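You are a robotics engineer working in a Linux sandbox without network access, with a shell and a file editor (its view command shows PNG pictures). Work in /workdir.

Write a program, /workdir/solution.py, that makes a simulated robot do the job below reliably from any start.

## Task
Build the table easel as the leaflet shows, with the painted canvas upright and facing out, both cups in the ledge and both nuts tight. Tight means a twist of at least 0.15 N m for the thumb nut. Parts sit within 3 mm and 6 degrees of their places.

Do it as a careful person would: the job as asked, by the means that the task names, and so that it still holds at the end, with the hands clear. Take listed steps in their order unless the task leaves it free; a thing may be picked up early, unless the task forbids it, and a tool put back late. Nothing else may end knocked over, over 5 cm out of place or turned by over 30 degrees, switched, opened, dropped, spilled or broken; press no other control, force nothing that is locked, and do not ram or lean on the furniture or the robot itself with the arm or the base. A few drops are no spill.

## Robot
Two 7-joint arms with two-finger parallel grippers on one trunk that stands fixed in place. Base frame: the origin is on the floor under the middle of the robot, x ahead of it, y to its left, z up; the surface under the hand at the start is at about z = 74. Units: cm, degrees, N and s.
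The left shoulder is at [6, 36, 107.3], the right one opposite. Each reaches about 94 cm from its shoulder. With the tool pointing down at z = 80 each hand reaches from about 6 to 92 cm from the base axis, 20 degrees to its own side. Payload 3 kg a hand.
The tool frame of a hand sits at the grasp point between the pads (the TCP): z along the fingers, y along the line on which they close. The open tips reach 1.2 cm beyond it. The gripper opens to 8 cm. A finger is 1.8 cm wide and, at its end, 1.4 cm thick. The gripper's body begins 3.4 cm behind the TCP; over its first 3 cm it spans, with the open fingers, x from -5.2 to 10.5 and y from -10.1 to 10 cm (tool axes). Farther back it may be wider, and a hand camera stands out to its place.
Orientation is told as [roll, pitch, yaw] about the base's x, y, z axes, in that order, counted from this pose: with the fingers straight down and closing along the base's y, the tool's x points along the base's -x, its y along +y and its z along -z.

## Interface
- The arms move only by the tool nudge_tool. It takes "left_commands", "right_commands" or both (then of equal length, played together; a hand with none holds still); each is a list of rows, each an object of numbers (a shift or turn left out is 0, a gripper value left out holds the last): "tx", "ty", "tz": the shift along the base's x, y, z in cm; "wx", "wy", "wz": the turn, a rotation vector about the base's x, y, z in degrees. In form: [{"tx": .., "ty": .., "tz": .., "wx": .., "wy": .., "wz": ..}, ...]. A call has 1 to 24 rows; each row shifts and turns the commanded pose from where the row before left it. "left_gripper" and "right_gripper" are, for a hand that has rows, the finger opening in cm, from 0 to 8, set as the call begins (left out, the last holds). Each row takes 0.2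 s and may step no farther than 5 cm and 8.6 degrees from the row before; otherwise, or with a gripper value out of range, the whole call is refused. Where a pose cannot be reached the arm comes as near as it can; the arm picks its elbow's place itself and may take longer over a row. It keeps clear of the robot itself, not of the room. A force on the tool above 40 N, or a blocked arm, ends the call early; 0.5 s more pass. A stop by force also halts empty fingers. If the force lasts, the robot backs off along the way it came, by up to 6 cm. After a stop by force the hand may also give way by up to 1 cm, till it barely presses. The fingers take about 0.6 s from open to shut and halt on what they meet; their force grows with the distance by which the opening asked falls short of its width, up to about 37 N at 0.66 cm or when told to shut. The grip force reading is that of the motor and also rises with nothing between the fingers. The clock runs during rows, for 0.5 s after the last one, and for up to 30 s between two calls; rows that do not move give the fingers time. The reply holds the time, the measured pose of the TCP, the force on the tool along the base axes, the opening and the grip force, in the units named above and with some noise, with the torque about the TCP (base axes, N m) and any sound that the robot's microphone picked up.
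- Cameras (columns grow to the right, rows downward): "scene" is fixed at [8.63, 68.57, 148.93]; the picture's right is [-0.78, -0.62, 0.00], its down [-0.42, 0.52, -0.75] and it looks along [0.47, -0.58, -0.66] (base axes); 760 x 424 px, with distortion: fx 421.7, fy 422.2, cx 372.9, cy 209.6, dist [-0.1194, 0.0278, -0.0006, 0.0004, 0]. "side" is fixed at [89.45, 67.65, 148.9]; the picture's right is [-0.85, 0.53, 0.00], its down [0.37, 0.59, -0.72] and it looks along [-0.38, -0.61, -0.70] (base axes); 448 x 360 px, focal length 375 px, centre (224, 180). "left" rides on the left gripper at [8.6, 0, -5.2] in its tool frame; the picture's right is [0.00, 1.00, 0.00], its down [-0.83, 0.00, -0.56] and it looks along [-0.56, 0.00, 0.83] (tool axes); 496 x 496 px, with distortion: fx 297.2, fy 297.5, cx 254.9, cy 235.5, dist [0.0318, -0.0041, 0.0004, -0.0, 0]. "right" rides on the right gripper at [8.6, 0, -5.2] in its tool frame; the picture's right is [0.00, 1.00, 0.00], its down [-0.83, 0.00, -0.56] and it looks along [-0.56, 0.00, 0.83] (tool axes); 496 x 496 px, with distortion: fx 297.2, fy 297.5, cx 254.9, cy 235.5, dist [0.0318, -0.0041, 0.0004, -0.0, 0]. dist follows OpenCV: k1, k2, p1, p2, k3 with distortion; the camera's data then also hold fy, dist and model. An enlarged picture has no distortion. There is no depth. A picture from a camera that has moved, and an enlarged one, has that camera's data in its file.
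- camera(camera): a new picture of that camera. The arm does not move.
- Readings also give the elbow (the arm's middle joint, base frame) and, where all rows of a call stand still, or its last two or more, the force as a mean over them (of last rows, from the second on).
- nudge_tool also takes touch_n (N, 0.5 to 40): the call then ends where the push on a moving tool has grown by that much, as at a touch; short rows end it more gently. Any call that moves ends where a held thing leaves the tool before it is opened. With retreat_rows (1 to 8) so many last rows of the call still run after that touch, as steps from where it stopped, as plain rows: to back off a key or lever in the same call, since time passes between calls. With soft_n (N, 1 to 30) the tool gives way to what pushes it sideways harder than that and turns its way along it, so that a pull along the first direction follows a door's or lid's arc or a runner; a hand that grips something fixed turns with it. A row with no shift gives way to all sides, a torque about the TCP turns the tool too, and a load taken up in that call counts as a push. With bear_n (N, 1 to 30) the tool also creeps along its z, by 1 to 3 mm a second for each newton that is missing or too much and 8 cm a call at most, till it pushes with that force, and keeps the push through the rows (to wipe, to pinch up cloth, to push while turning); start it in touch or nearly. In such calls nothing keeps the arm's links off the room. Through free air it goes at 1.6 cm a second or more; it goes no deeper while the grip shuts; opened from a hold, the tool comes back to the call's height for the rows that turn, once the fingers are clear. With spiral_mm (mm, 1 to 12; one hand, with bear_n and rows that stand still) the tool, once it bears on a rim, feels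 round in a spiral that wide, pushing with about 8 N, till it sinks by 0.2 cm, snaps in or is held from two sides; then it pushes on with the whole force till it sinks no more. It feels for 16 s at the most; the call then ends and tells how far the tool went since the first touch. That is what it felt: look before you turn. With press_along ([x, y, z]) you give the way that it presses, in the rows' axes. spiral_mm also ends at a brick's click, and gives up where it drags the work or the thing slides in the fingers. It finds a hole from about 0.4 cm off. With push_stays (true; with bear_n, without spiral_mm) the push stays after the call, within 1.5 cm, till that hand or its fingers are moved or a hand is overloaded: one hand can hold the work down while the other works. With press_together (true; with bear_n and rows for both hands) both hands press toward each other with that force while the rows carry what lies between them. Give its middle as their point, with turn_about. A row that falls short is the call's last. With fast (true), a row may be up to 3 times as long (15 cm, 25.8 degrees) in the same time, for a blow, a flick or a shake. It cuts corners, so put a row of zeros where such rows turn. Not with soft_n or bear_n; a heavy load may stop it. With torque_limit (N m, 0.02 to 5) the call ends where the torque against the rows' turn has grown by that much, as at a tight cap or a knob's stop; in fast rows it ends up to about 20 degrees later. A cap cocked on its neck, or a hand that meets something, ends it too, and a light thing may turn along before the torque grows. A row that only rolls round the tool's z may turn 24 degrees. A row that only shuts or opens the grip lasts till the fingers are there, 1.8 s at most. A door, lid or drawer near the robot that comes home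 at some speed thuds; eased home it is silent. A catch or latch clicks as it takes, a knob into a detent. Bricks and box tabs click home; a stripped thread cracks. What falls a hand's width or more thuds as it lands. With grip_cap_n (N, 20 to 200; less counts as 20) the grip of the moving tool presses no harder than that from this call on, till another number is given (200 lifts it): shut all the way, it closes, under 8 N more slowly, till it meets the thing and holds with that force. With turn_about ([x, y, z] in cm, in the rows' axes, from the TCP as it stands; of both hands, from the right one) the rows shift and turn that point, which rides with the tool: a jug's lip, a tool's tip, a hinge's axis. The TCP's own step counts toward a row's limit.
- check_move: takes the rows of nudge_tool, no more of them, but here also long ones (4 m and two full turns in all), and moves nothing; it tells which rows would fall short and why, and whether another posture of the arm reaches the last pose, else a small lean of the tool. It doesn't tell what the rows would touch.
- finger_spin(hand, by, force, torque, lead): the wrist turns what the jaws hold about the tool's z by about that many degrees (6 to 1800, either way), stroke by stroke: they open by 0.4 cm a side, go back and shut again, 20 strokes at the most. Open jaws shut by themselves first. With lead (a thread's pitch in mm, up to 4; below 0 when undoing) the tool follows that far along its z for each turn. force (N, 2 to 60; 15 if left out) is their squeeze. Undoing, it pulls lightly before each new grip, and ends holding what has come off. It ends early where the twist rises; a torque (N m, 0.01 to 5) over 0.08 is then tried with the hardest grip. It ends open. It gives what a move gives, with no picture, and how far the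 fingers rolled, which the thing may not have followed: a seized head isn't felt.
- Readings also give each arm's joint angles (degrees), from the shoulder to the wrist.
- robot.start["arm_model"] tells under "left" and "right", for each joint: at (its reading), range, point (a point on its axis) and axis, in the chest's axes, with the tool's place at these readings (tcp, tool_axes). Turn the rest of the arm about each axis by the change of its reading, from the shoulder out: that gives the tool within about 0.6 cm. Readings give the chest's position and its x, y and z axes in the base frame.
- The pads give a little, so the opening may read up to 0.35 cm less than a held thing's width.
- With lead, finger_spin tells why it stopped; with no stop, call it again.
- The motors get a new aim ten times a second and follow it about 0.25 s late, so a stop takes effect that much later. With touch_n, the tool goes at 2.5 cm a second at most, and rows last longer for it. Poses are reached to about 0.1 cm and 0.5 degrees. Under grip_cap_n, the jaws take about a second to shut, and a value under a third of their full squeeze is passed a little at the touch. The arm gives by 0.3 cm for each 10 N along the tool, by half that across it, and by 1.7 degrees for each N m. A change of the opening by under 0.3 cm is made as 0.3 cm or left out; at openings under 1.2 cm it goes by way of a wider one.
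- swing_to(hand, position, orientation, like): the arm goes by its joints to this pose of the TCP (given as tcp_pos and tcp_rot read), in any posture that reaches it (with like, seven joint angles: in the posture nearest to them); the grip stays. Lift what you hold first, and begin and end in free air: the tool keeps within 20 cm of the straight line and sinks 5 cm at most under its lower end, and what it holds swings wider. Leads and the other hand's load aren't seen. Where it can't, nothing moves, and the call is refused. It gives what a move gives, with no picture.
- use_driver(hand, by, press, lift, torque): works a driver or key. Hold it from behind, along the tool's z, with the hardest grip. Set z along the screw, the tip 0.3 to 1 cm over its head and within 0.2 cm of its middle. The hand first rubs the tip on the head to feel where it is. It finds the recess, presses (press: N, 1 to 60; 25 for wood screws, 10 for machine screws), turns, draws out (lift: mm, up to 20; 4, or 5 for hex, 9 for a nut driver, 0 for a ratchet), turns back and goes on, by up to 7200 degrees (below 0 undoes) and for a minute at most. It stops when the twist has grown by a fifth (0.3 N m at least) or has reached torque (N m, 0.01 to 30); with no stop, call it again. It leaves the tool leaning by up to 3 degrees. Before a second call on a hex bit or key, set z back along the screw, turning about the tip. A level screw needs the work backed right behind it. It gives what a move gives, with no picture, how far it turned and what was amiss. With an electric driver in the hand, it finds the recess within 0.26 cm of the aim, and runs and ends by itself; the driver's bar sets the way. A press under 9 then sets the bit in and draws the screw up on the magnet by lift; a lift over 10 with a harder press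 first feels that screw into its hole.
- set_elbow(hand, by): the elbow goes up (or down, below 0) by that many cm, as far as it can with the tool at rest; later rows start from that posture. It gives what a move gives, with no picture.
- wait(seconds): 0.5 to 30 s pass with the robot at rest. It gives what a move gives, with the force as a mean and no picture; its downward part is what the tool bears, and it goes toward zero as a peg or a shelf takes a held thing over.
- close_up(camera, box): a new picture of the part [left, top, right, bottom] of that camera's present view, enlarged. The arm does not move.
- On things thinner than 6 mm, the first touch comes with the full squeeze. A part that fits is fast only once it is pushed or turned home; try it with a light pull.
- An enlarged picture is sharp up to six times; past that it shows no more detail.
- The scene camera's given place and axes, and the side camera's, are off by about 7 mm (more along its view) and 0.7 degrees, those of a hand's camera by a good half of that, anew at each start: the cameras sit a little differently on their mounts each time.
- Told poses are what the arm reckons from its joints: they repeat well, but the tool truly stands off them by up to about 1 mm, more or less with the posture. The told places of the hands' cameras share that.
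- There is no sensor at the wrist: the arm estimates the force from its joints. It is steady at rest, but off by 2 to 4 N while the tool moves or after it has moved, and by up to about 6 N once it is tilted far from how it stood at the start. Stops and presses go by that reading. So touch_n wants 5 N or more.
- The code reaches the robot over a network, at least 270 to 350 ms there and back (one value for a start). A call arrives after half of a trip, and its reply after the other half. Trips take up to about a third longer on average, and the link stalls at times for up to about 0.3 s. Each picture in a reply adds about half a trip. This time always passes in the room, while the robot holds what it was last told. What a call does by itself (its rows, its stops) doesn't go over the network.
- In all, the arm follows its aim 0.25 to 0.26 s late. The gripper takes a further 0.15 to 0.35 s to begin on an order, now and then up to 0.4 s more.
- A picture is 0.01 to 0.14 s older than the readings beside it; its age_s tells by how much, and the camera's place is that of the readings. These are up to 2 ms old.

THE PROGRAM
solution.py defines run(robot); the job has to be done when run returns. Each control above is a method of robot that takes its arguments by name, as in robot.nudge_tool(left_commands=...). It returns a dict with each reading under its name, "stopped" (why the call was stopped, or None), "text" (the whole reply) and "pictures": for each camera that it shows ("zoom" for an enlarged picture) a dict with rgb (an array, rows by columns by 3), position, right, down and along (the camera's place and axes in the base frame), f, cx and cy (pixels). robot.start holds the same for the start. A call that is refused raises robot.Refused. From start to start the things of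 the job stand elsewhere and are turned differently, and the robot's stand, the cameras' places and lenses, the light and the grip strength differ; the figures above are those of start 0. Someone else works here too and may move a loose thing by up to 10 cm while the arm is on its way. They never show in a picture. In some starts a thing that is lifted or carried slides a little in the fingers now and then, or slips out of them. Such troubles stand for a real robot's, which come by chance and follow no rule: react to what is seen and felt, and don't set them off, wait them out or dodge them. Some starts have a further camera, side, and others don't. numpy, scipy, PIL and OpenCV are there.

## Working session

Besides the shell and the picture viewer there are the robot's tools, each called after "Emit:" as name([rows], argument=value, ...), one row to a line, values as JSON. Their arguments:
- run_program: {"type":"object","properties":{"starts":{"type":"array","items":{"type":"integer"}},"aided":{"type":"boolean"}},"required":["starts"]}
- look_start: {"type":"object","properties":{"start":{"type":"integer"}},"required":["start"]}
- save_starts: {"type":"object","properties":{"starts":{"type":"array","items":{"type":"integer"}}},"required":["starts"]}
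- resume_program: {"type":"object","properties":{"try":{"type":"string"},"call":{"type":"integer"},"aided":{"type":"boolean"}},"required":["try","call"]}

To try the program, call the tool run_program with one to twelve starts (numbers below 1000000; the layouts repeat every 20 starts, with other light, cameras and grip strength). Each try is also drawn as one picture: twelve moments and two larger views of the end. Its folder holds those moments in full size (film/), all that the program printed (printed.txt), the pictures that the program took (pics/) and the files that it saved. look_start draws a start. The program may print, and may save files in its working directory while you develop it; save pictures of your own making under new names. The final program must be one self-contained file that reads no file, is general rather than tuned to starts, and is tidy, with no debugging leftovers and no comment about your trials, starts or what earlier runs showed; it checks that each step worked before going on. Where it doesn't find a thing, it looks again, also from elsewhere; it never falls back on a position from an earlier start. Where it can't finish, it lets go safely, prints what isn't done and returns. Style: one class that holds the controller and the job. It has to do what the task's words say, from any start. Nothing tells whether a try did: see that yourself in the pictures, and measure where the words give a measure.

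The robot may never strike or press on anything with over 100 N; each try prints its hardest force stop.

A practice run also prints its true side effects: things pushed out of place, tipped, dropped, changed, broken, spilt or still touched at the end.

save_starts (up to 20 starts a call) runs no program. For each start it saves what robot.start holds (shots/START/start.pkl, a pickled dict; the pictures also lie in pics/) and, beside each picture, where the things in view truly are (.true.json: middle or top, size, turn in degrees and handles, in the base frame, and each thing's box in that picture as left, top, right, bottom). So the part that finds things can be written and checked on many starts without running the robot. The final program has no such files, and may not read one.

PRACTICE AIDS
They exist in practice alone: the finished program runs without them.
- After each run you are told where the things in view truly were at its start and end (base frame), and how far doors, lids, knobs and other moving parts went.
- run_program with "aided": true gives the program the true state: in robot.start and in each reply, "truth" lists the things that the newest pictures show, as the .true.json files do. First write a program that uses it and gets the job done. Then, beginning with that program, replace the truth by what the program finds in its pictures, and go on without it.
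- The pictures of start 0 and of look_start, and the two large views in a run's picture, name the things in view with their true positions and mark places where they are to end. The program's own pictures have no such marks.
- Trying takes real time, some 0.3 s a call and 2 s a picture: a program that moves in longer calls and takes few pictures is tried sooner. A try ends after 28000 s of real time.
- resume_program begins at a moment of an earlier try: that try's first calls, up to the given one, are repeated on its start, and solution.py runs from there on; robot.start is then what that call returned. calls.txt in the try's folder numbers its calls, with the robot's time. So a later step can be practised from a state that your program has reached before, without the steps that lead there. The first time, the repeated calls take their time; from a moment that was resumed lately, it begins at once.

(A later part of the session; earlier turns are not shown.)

View /workdir/runs/035_start148/film.png

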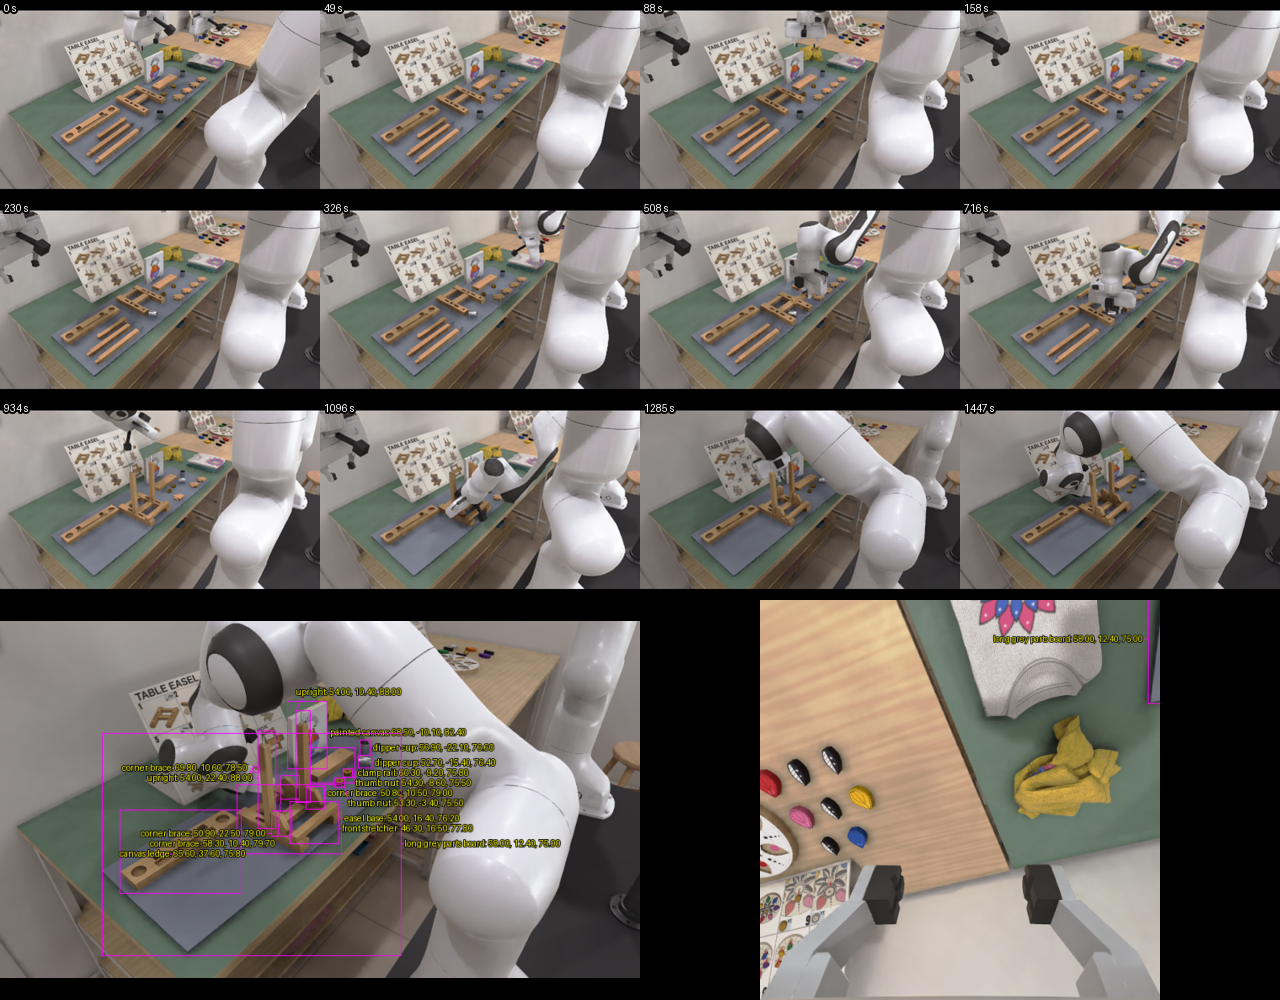

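```bash
cd /workdir && ls && wc -l src/*.py && cat src/a_model.py
```

```text
log.txt
pics
runs
shots
solution.py
src
start0
tmp
   343 src/a_model.py
   289 src/b_motion.py
     5 src/build.py
   218 src/c_vision.py
   263 src/d_find.py
    21 src/devtools.py
   196 src/e_plan.py
   361 src/f_handle.py
   108 src/g_job.py
    14 src/h_build.py
    18 src/x_cups.py
   129 src/x_dev.py
    18 src/x_run1.py
    14 src/x_survey.py
    18 src/x_t.py
  2015 total
"""Builds the table easel with two arms, guided by the hand cameras and by touch.

Lengths are in cm, angles in degrees, forces in N. A pose is a 4 x 4 matrix. The easel's axes
are x across, y to the back and z up, and each part has these axes once it is in its place.
"""
import itertools
from types import SimpleNamespace as Record

import cv2
import numpy as np
from scipy import ndimage
from scipy.spatial import ConvexHull
from scipy.spatial.transform import Rotation

X, Y, Z = np.eye(3)
HANDS = ("left", "right")
OTHER = {"left": "right", "right": "left"}
SIDE = {"left": 1, "right": -1}
TOOL_DOWN = np.diag([-1.0, 1.0, -1.0, 1.0])
TABLE_TOP = 74.0
TABLE_COLOUR = np.array([105, 119, 100])
BOARD_THICKNESS = 0.9
BACK_OFF = 8.0
DOWNWARD = [0, 0, -1]
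NUT_TORQUE = 0.23
CELL = 0.35
GRID_SIZE = (260, 420)
CELLS = np.dstack([*np.indices(GRID_SIZE), np.zeros(GRID_SIZE)]) * CELL + (12, -62, 0)
SURVEY_SPOTS = {"left": [(42, 46, 121), (62, 38, 121), (42, 14, 121)],
                "right": [(42, -20, 121), (62, -26, 121), (57, -3, 120)]}
SURVEY_SHIFTS = [(0, 0, 0), (5, 6, 0), (-6, -7, 0), (0, 0, 0), (9, -4, 0), (-4, 8, 0)]


# ---------------------------------------------------------------- poses

def pose(shift=(0, 0, 0), turn=(0, 0, 0)):
    """The pose with this origin and this rotation vector."""
    matrix = np.eye(4)
    matrix[:3, :3] = cv2.Rodrigues(np.radians(np.array(turn, float)))[0]
    matrix[:3, 3] = shift
    return matrix


def inverse(frame):
    return np.linalg.inv(frame)


def apply(frame, points):
    return np.asarray(points, float) @ frame[:3, :3].T + frame[:3, 3]


def length(vector):
    return np.linalg.norm(vector, axis=-1)


def unit(vector):
    vector = np.asarray(vector, float)
    return vector / np.maximum(length(vector), 1e-9)[..., None]


def shifted(frame, shift):
    return pose(shift) @ frame


def placed_at(frame, origin):
    return shifted(frame, origin - frame[:3, 3])


def difference(start, end):
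    """The shift and the rotation vector that lead from one pose to another."""
    turn = Rotation.from_matrix(end[:3, :3] @ start[:3, :3].T).as_rotvec(degrees=True)
    return end[:3, 3] - start[:3, 3], turn


def between(start, end, share):
    shift, turn = difference(start, end)
    return placed_at(pose(turn=turn * share) @ start, start[:3, 3] + shift * share)


def swing(start, end):
    """The smallest rotation vector that turns one direction into another."""
    axis = np.cross(start, end)
    return unit(axis) * np.degrees(np.arctan2(length(axis), np.dot(start, end)))


def frame_of(origin, z_axis, x_towards):
    z_axis = unit(z_axis)
    y_axis = unit(np.cross(z_axis, x_towards))
    matrix = np.eye(4)
    matrix[:3] = np.column_stack([np.cross(y_axis, z_axis), y_axis, z_axis, origin])
    return matrix


def heading(frame):
    return np.degrees(np.arctan2(frame[1, 0], frame[0, 0]))


# ---------------------------------------------------------------- shapes

def solid(corners):
    """A convex body: its corners, its planes and its edges with their two face normals."""
    corners = np.unique(np.round(corners, 5), axis=0)
    hull = ConvexHull(corners)
    edges = []
    for face, neighbours in enumerate(hull.neighbors):
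        for k, other in enumerate(neighbours):
            normals = hull.equations[[face, other], :3]
            if other > face and normals[0] @ normals[1] < 0.9999:
                edges.append((*corners[np.delete(hull.simplices[face], k)], *normals))
    return Record(corners=corners, planes=np.unique(hull.equations.round(4), axis=0),
                  edges=edges, faces=corners[hull.simplices])


def rectangle(x, y, width, depth):
    return np.array([x, y]) + np.array([[-1, -1], [1, -1], [1, 1], [-1, 1]]) * [width, depth] / 2


def circle(x, y, radius, sides=24):
    angles = np.arange(sides) * 2 * np.pi / sides
    return np.column_stack([x + radius * np.cos(angles), y + radius * np.sin(angles)])


def prism(outline, bottom, top, bevels=(0, 0), frame=np.eye(4)):
    """A solid over an outline, with its lower and upper end bevelled."""
    middle, half = outline.mean(0), np.ptp(outline, axis=0) / 2
    levels = [(bottom, bevels[0]), (bottom + bevels[0], 0), (top - bevels[1], 0), (top, bevels[1])]
    return solid(apply(frame, [[*(middle + (point - middle) * (1 - inset / half)), z]
                               for z, inset in levels for point in outline]))


def rim(outline, z, facing=1):
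    """The edges round a hole in a level face."""
    points = np.column_stack([outline, np.full(len(outline), z)])
    return [(a, b, facing * Z, facing * Z) for a, b in zip(points, np.roll(points, 1, axis=0))]


def depth_in(planes, points):
    """How far points lie outside a convex body; below zero inside."""
    return (points @ planes[:, :3].T + planes[:, 3]).max(axis=1)


def distance_to(planes, points):
    """How far points lie from a convex body, also where an edge or a corner is nearest."""
    nearest = points
    for _ in range(3):
        depths = nearest @ planes[:, :3].T + planes[:, 3]
        nearest = nearest - planes[depths.argmax(1), :3] * depths.max(1).clip(0)[:, None]
    return length(nearest - points)


def surface_points(solids, spacing=0.7):
    points = []
    for a, b, c in np.concatenate([body.faces for body in solids]):
        steps = int(max(length(b - a), length(c - a), length(c - b)) / spacing) + 1
        u, v = np.mgrid[:steps + 1, :steps + 1].reshape(2, -1) / steps
        points.append((a + np.outer(u, b - a) + np.outer(v, c - a))[u + v <= 1.001])
    points = np.concatenate(points)
    keep = np.unique(np.round(points / spacing), axis=0, return_index=True)[1]
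    return np.concatenate([points[keep]] + [body.corners for body in solids])


def shape(solids, rims=(), plain=(), colour=None, peeks=((6, 0), (2, 0)), **more):
    """A part's model: points on the edges that a camera can find, and its bulk.

    Plain solids add to the bulk but give no edges.
    """
    bodies = list(solids) + list(plain)
    edges = [(body, edge) for body in solids for edge in body.edges] + [(None, e) for e in rims]
    rows = []
    for number, (owner, (a, b, first, second)) in enumerate(edges):
        count = int(np.ceil(length(b - a) / min(0.6, 0.2 + 0.03 * length(b - a))))
        points = a + np.outer((np.arange(count) + 0.5) / count, b - a)
        for body in bodies:
            if owner is not None and body is not owner:
                points = points[depth_in(body.planes, points) > 0.07]
        rows += [[*p, *unit(b - a), *first, *second, number] for p in points]
    rows = np.array(rows)
    corners = np.concatenate([body.corners for body in bodies])
    normals = rows[:, 6:12].reshape(-1, 2, 3)
    bend = (normals[:, 0] * normals[:, 1]).sum(1)
    return Record(solids=bodies, points=rows[:, :3], along=rows[:, 3:6], normals=normals,
                  edge=rows[:, 12].astype(int), sharp=(bend < 0.8) | (bend > 0.9999),
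                  corners=corners, middle=(corners.min(0) + corners.max(0)) / 2,
                  size=length(np.ptp(corners, axis=0)), colour=colour, peeks=peeks, **more)


def joined(parts):
    """One model of several wooden parts, each given as its model and its pose."""
    def turned(name):
        return np.concatenate([getattr(model, name) @ frame[:3, :3].T for model, frame in parts])

    return Record(
        solids=[solid(apply(frame, body.corners)) for model, frame in parts for body in model.solids],
        points=np.concatenate([apply(frame, model.points) for model, frame in parts]),
        edge=np.concatenate([model.edge + 1000 * n for n, (model, _) in enumerate(parts)]),
        sharp=np.concatenate([model.sharp for model, _ in parts]),
        along=turned("along"), normals=turned("normals"), middle=parts[0][0].middle, colour="warm")


def gripper_solids(opening):
    """The hand in its tool frame; the first two solids are the finger tips."""
    solids = [prism(rectangle(0, s * (opening / 2 + 0.7), 1.8, 1.4), -0.95, 1.2) for s in (-1, 1)]
    for s in (-1, 1):
        solids.append(solid([[x, s * (opening / 2 + y), z] for x in (-0.95, 0.95) for y, z in
                             [(0.7, -0.9), (1.4, -0.9), (2.6, -2.4), (2.6, -3.4), (1.2, -3.4)]]))
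    return solids + HAND_BODY


HAND_BODY = [
    prism(rectangle(0, 0, 3.9, 20.6), -11.2, -3.4),
    prism(rectangle(-4.05, 0, 2.4, 3.4), -8.2, -4.45),
    prism(rectangle(0, 0.7, 4.6, 19.6), -15.3, -11.2),
    prism(circle(0, 0, 4.7, 10), -25.0, -11.0),
    prism(rectangle(0, 0, 1.1, 1.1), 0, 5.8, frame=pose((2.8, 0, -9.7), (0, 69, 0))),
    prism(rectangle(0, 0, 2.8, 2.9), -1.2, 1.2, frame=pose((9.0, 0, -6.75), (0, -34, 0))),
]


def grasp(point, approach, camera_side, tilt, width, dislike=0):
    """A hold on a part: the tool's pose in the part's frame, and the width between the pads.

    A tilt above zero raises the camera away from the part, one below zero lowers it.
    """
    frame = frame_of(point, approach, camera_side) @ pose(turn=(0, tilt, 0))
    return Record(frame=frame, width=width, play=1.6, dislike=dislike)


def part_shapes():
    """The parts as the leaflet names them.

    rests: the part's axes that can point up when it lies loose; turns: turns about z that
    leave it the same; grasps: holds that can put it in its place; lifts: further holds that
    only get it off the table; lead: how far it goes in; peeks: how far back and to the front
    of its seat the hand holds it to see past it.
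    """
    both = (-1, 1)
    quarters = [pose(turn=(0, 0, angle))[:3, :3] for angle in (0, 90, 180, 270)]
    twelfths = [pose(turn=(0, 0, angle))[:3, :3] for angle in range(0, 360, 30)]
    holes = [(0, 1.28, 1.28), (-3.1, 0.88, 2.68), (3.1, 0.88, 2.68), (-7.7, 1.08, 1.08)]
    brace_side = np.array([[-2.2, 0], [2.1, 0], [2.1, 4], [-0.4, 4], [-2.2, 1]])
    return {
        "base": shape(
            [prism(rectangle(6 * s, 0, 3, 19), 0, 2.6) for s in both],
            [e for s in both for y, w, d in holes for e in rim(rectangle(6 * s, y, w, d), 2.6)],
            [prism(rectangle(0, 0, 9, 3.2), 0, 2.2), prism(rectangle(0, 7.8, 9, 2.4), 0, 2.2)],
            "warm", count=1, rests=[Z], turns=[0], lead=0, lifts=[],
            grasps=[grasp((0, 0, 1.5), -Z, s * X, 0, 3.2) for s in both]
            + [grasp((6 * r, y, 1.5), -Z, s * Y, 0, 3, 0.2) for r in both for s in both
               for y in (-3, 3.4)]),
        "stretcher": shape(
            [prism(rectangle(0, 0, 15, 1.8), 0, 1.6, (0.05, 0.05))]
            + [prism(rectangle(6 * s, 0, 1, 1), -1, 0, (0.12, 0)) for s in both],
            colour="warm", count=1, rests=[Y, Z, -Z], turns=[0, 180], lead=1.0,
            peeks=((5, 4), (1.5, 3.2)),
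            grasps=[grasp((0, 0, 1.2), -Z, s * X, 0, 1.8) for s in both],
            lifts=[grasp((3.8 * s, 0.75 * up, 0.8), -up * Y, -s * X, tilt, 1.6)
                   for tilt in (35, 25) for s in both for up in both]
            + [grasp((x, 0.75 * up, 0.8), -up * Y, s * X, 0, 1.6)
               for x in (-3, 0, 3) for s in both for up in both]
            + [grasp((3.8 * s, 0, 0.05), Z, -s * X, 25, 1.8) for s in both]),
        "upright": shape(
            [prism(rectangle(0, 0, 1.8, 1.8), 0, 19.8, (0.05, 0.2)),
             prism(rectangle(0, 0, 1.2, 1.2), -1.6, 0, (0.14, 0))],
            plain=[prism(circle(0, 0, 0.12, 4), 19.8, 22.6)],
            colour="warm", count=2, rests=[Y], turns=[0, 90, 180, 270], lead=1.6,
            lifts=[grasp((0, 0.75, z), -Y, s * Z, tilt, 1.8, abs(z - 10) / 10 + abs(tilt) / 60)
                   for z in (5, 10, 15) for s in both for tilt in (0, 28, -20)],
            grasps=[grasp(q @ (0, 0.75, 8), q @ -Y, -Z, tilt, 1.8)
                    for tilt in (30, 20) for q in quarters]),
        "brace": shape(
            [solid([[0.7 * s, y, z] for s in both for y, z in brace_side]),
             prism(rectangle(0, 0, 0.8, 2.6), -1, 0, (0.12, 0))],
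            colour="warm", count=4, rests=[X, -X, -Y, -Z], turns=[0], lead=1.0,
            grasps=[grasp((0, -0.25, 2.8), -Z, -Y, -34, 1.4)],
            lifts=[grasp((0.8 * s, -0.05, 0.6), -s * X, side * Z, tilt, 4.3)
                   for side, tilt in ((-1, -12), (-1, -3), (1, 0)) for s in both]
            + [grasp((0.8 * s, 0.45, 1.5), -s * X, r * Y, 0, 5, 0.5) for s in both for r in both]
            + [grasp((0, 0, 1.6), Y, Z, 0, 1.4), grasp((0, 0.8, 0.8), Z, Y, 0, 1.4)]),
        "ledge": shape(
            [prism(rectangle(0, 0, 27, 5.6), 0, 1.8)],
            rim(rectangle(0, -1.15, 15.2, 1.7), 1.8)
            + [e for s in both for e in rim(circle(11 * s, 0, 1.6), 1.8)
               + rim(rectangle(6 * s, 1, 1.92, 1.92), 1.8)
               + rim(rectangle(6 * s, 1, 1.92, 1.92), 0, -1)],
            colour="warm", count=1, rests=[Z], turns=[0], lead=18.5,
            lifts=[grasp((x, 0, 1.6), -Z, s * X, 0, 5.6, abs(x) / 10)
                   for x in (-8, -4, 0, 4, 8) for s in both],
            grasps=[grasp((10.6 * s, 0, 1.7), -Z, s * X, -25, 5.6) for s in both]),
        "canvas": shape(
            [prism(rectangle(0, 0, 15, 1.6), 0, 15)],
            colour="white", count=1, rests=[Z], turns=[0], lead=0.6, lifts=[],
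            peeks=((6, 3.6), (2, 1.8)),
            grasps=[grasp((1.5 * s, 0, 13.9), -Z, s * X, 0, 1.6) for s in both]),
        "rail": shape(
            [prism(rectangle(0, 0, 17, 5), 0, 1.8)],
            [e for s in both for z, facing in ((1.8, 1), (0, -1))
             for e in rim(circle(6 * s, 1.2, 0.42, 16), z, facing)],
            colour="warm", count=1, rests=[Z], turns=[0], lead=3.0, lifts=[],
            peeks=((5, 8), (1, 5)),
            grasps=[grasp((x, 0, 1.5), -Z, s * X, 0, 5, abs(x) / 5)
                    for x in (-4, -2, 0, 2, 4) for s in both]),
        "nut": shape(
            [prism(circle(0, 0, 1.23), 0, 1.2, (0.08, 0.08))], rim(circle(0, 0, 0.335, 12), 1.2),
            colour="warm", count=2, rests=[Z], turns=range(0, 360, 30), lead=1.2,
            lifts=[grasp(offset * q @ X + 1.65 * Z, -Z, q @ X, tilt, 2.45, 0.8)
                   for tilt, offset in ((22, 0.3), (44, -0.2), (-22, -0.3)) for q in twelfths],
            grasps=[grasp((0, 0, 1.45), -Z, q @ X, 0, 2.45) for q in twelfths]),
        "cup": shape(
            [prism(circle(0, 0, 1.5), 0, 3.4, (0.1, 0))], rim(circle(0, 0, 1.4), 3.4),
            count=2, rests=[Z, X, -Z], turns=range(0, 360, 30), lead=1.0,
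            lifts=[grasp(1.7 * Z + 0.7 * s * Z, -s * Z, q @ X, 0, 3) for q in twelfths for s in both]
            + [grasp(0.15 * q @ X + 0.8 * Z, Z, q @ X, -45, 3, 0.5) for q in twelfths]
            + [grasp(1.7 * Z, -X, s * Z, 0, 3) for s in both]
            + [grasp(0.8 * X + 1.7 * Z, -X, s * Y, 0, 3.4, 1) for s in both],
            grasps=[grasp(offset * q @ X + 2.8 * Z, -Z, q @ X, tilt, 3, dislike)
                    for tilt, offset, dislike in ((-30, 0, 0), (-48, 0.15, 1.5)) for q in twelfths]),
    }


SHAPES = part_shapes()
KINDS = ("canvas", "base", "ledge", "rail", "upright", "stretcher", "brace", "nut", "cup")
HANDED_OVER = ("stretcher", "upright", "brace")
SHAPES["board"] = shape([prism(rectangle(0, 0, 82, 30), 0, BOARD_THICKNESS)], turns=[0, 180])
SHAPES["leaflet"] = shape([solid([[x, y, z] for x in (-21, 21) for y, z in
                                  [(0, 0), (13, 26.5), (19.3, 0)]])], turns=[0])
SHAPES["holder"] = shape([prism(rectangle(0, 0, 7, 3), 0, 1)])
SHAPES["stud"] = shape([prism(circle(0, 0, 0.3, 16), 21.4, 22.6, (0, 0.12))], colour="warm")
SHAPES["stud"].sharp[:] = False
HALF_TURN = pose(turn=180 * Z)
CUP_FLIP = pose(3.4 * Z, 180 * X)
WORK_SPACE = prism(rectangle(0, 0, 31, 25), -2, 10)
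FOOTPRINT = prism(rectangle(0, 0, 14.6, 18.6), -2, 30)

# The leaflet's steps, each with its part's pose on the base.
STEPS = (
    [("stretcher", pose((0, -7.7, 2.6)))]
    + [("upright", pose((x, 0, 2.6))) for x in (6, -6)]
    + [("brace", pose((x, 0, 2.6), (0, 0, yaw)) @ pose((0, -3.1, 0)))
       for yaw in (0, 180) for x in (6, -6)]
    + [("ledge", pose((0, -1, 6.6))), ("canvas", pose((0, -2.15, 7.8))),
       ("rail", pose((0, -1.2, 22.2)))]
    + [("nut", pose((x, 0, 24.0))) for x in (6, -6)]
    + [("cup", pose((x, -1, 7.4))) for x in (11, -11)])
```

```bash
cd /workdir && cat src/b_motion.py
```

```text
def new_thing(kind, place, carrier=None, model=None, parts=()):
    """A thing's place counts from its carrier: the room (None), a hand or "base".

    parts: the known things that it stands for or belongs to, and that so can't hide it.
    """
    return Record(kind=kind, shape=model or SHAPES[kind], place=place, carrier=carrier, seat=None,
                  parts=parts)


class EaselBuilder:
    """The controller and the job. A step that goes wrong raises RuntimeError and is tried again."""

    def __init__(self, robot):
        self.robot = robot
        self.readings = robot.start
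        self.bias = {hand: np.eye(4) for hand in HANDS}
        self.arms = robot.start["arm_model"]
        self.chest = np.array(robot.start["chest position"])
        self.lens = {hand: robot.start["pictures"][hand] for hand in HANDS}
        self.mount = {hand: inverse(self.tool(hand)) @ self.told_camera(self.lens[hand])
                      for hand in HANDS}
        self.mount_error = {hand: np.eye(4) for hand in HANDS}
        self.gains = {hand: self.white_balance(self.lens[hand]["rgb"]) for hand in HANDS}
        self.body_points = surface_points(HAND_BODY)
        self.finger_points = surface_points(gripper_solids(0)[1:4:2], 0.4)
        self.part_points = {kind: surface_points(SHAPES[kind].solids) for kind in SHAPES}
        self.random = np.random.default_rng(0)
        self.calibrated = set()
        self.things = []
        self.base = None
        self.board = None
        self.table = None

    # ------------------------------------------------------------ what is where

    def tool(self, hand):
        frame = pose(self.readings[f"{hand}_tcp_pos"])
        angles = self.readings[f"{hand}_tcp_rot"]
        frame[:3, :3] = Rotation.from_euler("xyz", angles, degrees=True).as_matrix()
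        return frame @ TOOL_DOWN @ self.bias[hand]

    def opening(self, hand):
        return self.readings[f"{hand}_opening"]

    def add_thing(self, kind, place, model=None):
        self.things.append(new_thing(kind, place, model=model))
        return self.things[-1]

    def forget(self, thing):
        self.things = [other for other in self.things if other is not thing]

    def frame(self, carrier, view=None):
        """A carrier's pose, now or when the view was taken."""
        if carrier in HANDS:
            return view.frames[carrier] if view else self.tool(carrier)
        return self.base.place if carrier == "base" else np.eye(4)

    def where(self, thing):
        return self.frame(thing.carrier) @ thing.place

    def hand_to(self, carrier, thing):
        thing.place = inverse(self.frame(carrier)) @ self.where(thing)
        thing.carrier = carrier

    def held(self, hand):
        return next((thing for thing in self.things if thing.carrier == hand), None)

    def loose(self, kind):
        return [thing for thing in self.things if thing.kind == kind and thing.carrier is None]

    def surface_under(self, point):
        local = np.abs(apply(inverse(self.board.place), point))
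        return self.board.place[2, 3] + BOARD_THICKNESS * (local[0] < 41 and local[1] < 15)

    # ------------------------------------------------------------ reach and clearance

    def arm_pose(self, hand, joints):
        """The tool's pose and each joint's point and axis at these joint angles."""
        arm = self.arms[hand]
        frame, points, axes = pose(self.chest), [], []
        for point, axis, angle in zip(arm["point"], arm["axis"], joints - arm["at"]):
            points.append(apply(frame, point))
            axes.append(frame[:3, :3] @ axis)
            turn = pose(turn=np.multiply(axis, angle))
            turn[:3, 3] = point - turn[:3, :3] @ point
            frame = frame @ turn
        tool = frame_of(arm["tcp"], arm["tool_axes"][2], arm["tool_axes"][0])
        return frame @ tool, np.array(points), np.array(axes)

    def lean_and_yaw(self, hand, tool):
        """Splits the tool's turn into a lean and a yaw within the last joint's range."""
        lean = swing(-Z, tool[:3, 2])
        yaw = heading(pose(turn=-lean) @ tool @ TOOL_DOWN)
        out = tool[:3, 3] - 20 * tool[:3, 2] - self.arms[hand]["point"][0]
        bearing = np.degrees(np.arctan2(out[1], out[0]))
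        middle = bearing + SIDE[hand] * np.mean(self.arms[hand]["range"][6])
        return lean, middle + (yaw - middle + 180) % 360 - 180, bearing

    def posture(self, hand, tool):
        """Joint angles with the elbow up that reach this pose, or None."""
        low, high = np.transpose(self.arms[hand]["range"]) + np.array([[6], [-6]])
        low[3] += 28
        lean, yaw, bearing = self.lean_and_yaw(hand, tool)
        easy = np.array([-SIDE[hand] * bearing, 15, 0, 110, 0, 55, SIDE[hand] * (yaw - bearing)])
        joints, last_miss = np.clip(easy, low, high), np.inf
        for step in range(45):
            aim = pose(turn=-lean * max(0, 1 - step / 8)) @ tool
            now, points, axes = self.arm_pose(hand, joints)
            shift, turn = difference(now, placed_at(aim, tool[:3, 3]))
            if step > 10 and length(shift) < 0.1 and length(turn) < 0.3:
                return joints
            if step % 4 == 0:
                if step > 12 and length(shift) > max(1, 0.9 * last_miss):
                    break
                last_miss = length(shift)
            jacobian = np.vstack([np.radians(np.cross(axes, now[:3, 3] - points)).T, axes.T / 2])
            solver = jacobian.T @ np.linalg.inv(jacobian @ jacobian.T + 0.002 * np.eye(6))
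            comfort = (np.clip(joints, low + 15, high - 15) - joints) * 0.5 + (easy - joints) * 0.03
            comfort *= step < 25
            change = solver @ (np.r_[shift, turn / 2] - jacobian @ comfort) + comfort
            joints = np.clip(joints + change / max(1, np.abs(change).max() / 15), low, high)
        return None

    def strain(self, hand, tools, bodies=()):
        """A cost for how awkward these poses are for the arm; infinite out of reach."""
        low, high = np.transpose(self.arms[hand]["range"])
        worst = 0
        for tool in tools:
            joints = self.posture(hand, tool)
            if joints is None:
                return np.inf
            play = np.minimum(joints - low, high - joints) - [0, 0, 0, 30, 0, 0, 0]
            _, points, axes = self.arm_pose(hand, joints)
            forearm = np.concatenate([np.linspace(points[3], points[5], 12), points[6:],
                                      points[5] + np.outer([-3, 3], axes[5])])
            room = self.clearance(forearm, bodies, enough=9, measure=distance_to)
            if room < 5.5:
                return np.inf
            worst = max(worst, (np.clip(1 - play / 35, 0, 1) ** 2).sum() + abs(joints[2]) / 100
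                        + (9 - room) ** 2 / 8)
        return worst

    def hand_points(self, opening):
        finger = self.finger_points + opening / 2 * Y
        return np.concatenate([self.body_points, finger, finger * [1, -1, 1]])

    @staticmethod
    def bodies(solids, frame, owner=None):
        """Solids set at a pose, each with a sphere round it."""
        result = []
        for body in solids:
            corners = apply(frame, body.corners)
            middle = corners.mean(0)
            result.append(Record(planes=body.planes @ inverse(frame), corners=corners, owner=owner,
                                 middle=middle, radius=length(corners - middle).max()))
        return result

    def obstacles(self, without=(), hands=()):
        """The things in the room, and these hands."""
        bodies = [body for thing in self.things if not any(thing is t for t in without)
                  for body in self.bodies(thing.shape.solids, self.where(thing), thing)]
        for hand in hands:
            bodies += self.bodies(gripper_solids(self.opening(hand)), self.tool(hand), hand)
        return bodies

    @staticmethod
    def clearance(points, bodies, floor=TABLE_TOP, enough=3.0, measure=depth_in):
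        """How far these points stay from the table and from these bodies."""
        least = min(enough, points[:, 2].min() - floor)
        low, high = points.min(0) - enough, points.max(0) + enough
        for body in bodies:
            if (body.corners.max(0) > low).all() and (body.corners.min(0) < high).all():
                near = points[length(points - body.middle) < body.radius + enough]
                if len(near):
                    least = min(least, measure(body.planes, near).min())
        return least

    # ------------------------------------------------------------ moving

    def act(self, control, **arguments):
        """Calls a control of the robot; returns why it stopped, if it did."""
        try:
            reply = getattr(self.robot, control)(**arguments)
        except self.robot.Refused as refusal:
            raise RuntimeError(f"{control} was refused: {refusal}") from refusal
        self.readings = {**self.readings, **reply}
        return reply["stopped"]

    def rows(self, hand, path, step=np.inf, turn_step=np.inf):
        """The shifts and turns that take the tool through these poses."""
        rows, last = [], self.tool(hand)
        for goal in path:
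            shift, turn = difference(last, goal)
            count = int(max(length(shift) / step, length(turn) / turn_step)) + 1
            values = (np.r_[shift, turn] / count).tolist()
            rows += [dict(zip(("tx", "ty", "tz", "wx", "wy", "wz"), values))] * count
            last = goal
        return rows

    def follow(self, hand, path, step=3.5, grip=None, rest=2, **options):
        """Takes the tool through these poses; returns why it stopped, if it did."""
        rows = self.rows(hand, path, step, 7) + [{"tz": 0.0}] * rest
        if grip is not None:
            options[f"{hand}_gripper"] = float(min(grip, 8))
        for first in range(0, len(rows), 24):
            stopped = self.act("nudge_tool", **{f"{hand}_commands": rows[first:first + 24]},
                               **options)
            if stopped:
                return stopped
        return None

    def can_follow(self, hand, path):
        rows = self.rows(hand, path[::-(len(path) // 24 + 1)][::-1])
        return "would fall short" not in self.robot.check_move(**{f"{hand}_commands": rows})["text"]

    def settle(self, hand, goal):
        """Takes out the small error that a move leaves."""
        for _ in range(3):
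            shift, turn = difference(self.tool(hand), goal)
            if length(shift) < 0.035 and length(turn) < 0.2:
                break
            self.follow(hand, [goal], step=1)

    def route(self, hand, start, goal, height):
        """Poses that rise to a height, cross over while turning, and come down on the goal."""
        (lean0, yaw0, _), (lean1, yaw1, _) = (self.lean_and_yaw(hand, t) for t in (start, goal))
        first, last = (np.maximum(t[:3, 3], [-np.inf, -np.inf, height]) for t in (start, goal))
        count = int(max(length(last - first) / 3.3,
                        (abs(yaw1 - yaw0) + length(lean1 - lean0)) / 6.8)) + 1
        across = [pose(first + (last - first) * s, lean0 + (lean1 - lean0) * s)
                  @ pose(turn=(yaw0 + (yaw1 - yaw0) * s) * Z) @ TOOL_DOWN
                  for s in np.linspace(0, 1, count + 1)]
        return self.line(start, across[0]) + across[1:] + self.line(across[-1], goal)

    @staticmethod
    def line(start, goal):
        count = int((length(goal[:3, 3] - start[:3, 3]) + 3.1) / 3.2)
        return [between(start, goal, (k + 1) / count) for k in range(count)]

    def clear_routes(self, hand, goal, opening):
        """Routes that touch nothing known, the low and roomy ones first."""
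        start, load, points = self.tool(hand), self.held(hand), self.hand_points(opening)
        if load:
            points = np.concatenate([points, apply(load.place, self.part_points[load.kind])])
        bodies = self.obstacles([load], [OTHER[hand]])
        ends = [(tool, self.clearance(apply(tool, points), bodies) - 0.15) for tool in (start, goal)]

        def is_clear(tool, tight):
            needed = 2.5
            for end, room in ends:
                shift, turn = difference(end, tool)
                away = length(shift[:2] if tight else shift) + length(turn) / 10
                needed = min(needed, min(room, 0.2 if tight else room) + 0.1 * away)
            return self.clearance(apply(tool, points), bodies) >= needed

        for tight, sidestep in [(False, 0 * X), (True, 0 * X)] + [
                (True, 7 * s * axis) for axis in (X, Y) for s in (-1, 1)]:
            aside = shifted(start, sidestep)
            for height in [0, *np.arange(min(start[2, 3], goal[2, 3]) + 4, 135, 4)]:
                path = self.line(start, aside) + self.route(hand, aside, goal, height)
                if all(is_clear(tool, tight) for tool in path):
                    yield path

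    def travel(self, hand, goal, grip=None):
        """Goes to a pose by the first clear route that the arm can follow."""
        routes = self.clear_routes(hand, goal, max(self.opening(hand), min(grip or 0, 8)))
        path = next((path for path in itertools.islice(routes, 25) if self.can_follow(hand, path)), None)
        if not path:
            raise RuntimeError(f"the {hand} hand has no clear route")
        stopped = self.follow(hand, path, grip=grip)
        shift, turn = difference(self.tool(hand), goal)
        if stopped or length(shift) > 1 or length(turn) > 4:
            raise RuntimeError(f"the {hand} hand did not arrive ({stopped or 'out of reach'})")

    def park(self, hand):
        """Puts a hand out of the other one's way, with its elbow up."""
        position, yaw = (58, 58 * SIDE[hand], 112), 20 * SIDE[hand]
        goal = pose(position, yaw * Z) @ TOOL_DOWN
        joints = self.posture(hand, goal)
        try:
            if length(self.tool(hand)[:3, 3] - position) > 3:
                self.travel(hand, goal)
        except RuntimeError:
            self.move(hand, shifted(self.tool(hand), max(0, 110 - self.tool(hand)[2, 3]) * Z))
        if np.abs(joints - self.readings[f"{hand}_joint angles"]).max() > 20:
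            self.act("swing_to", hand=hand, position=list(position), orientation=[0, 0, yaw],
                     like=joints.tolist())
```

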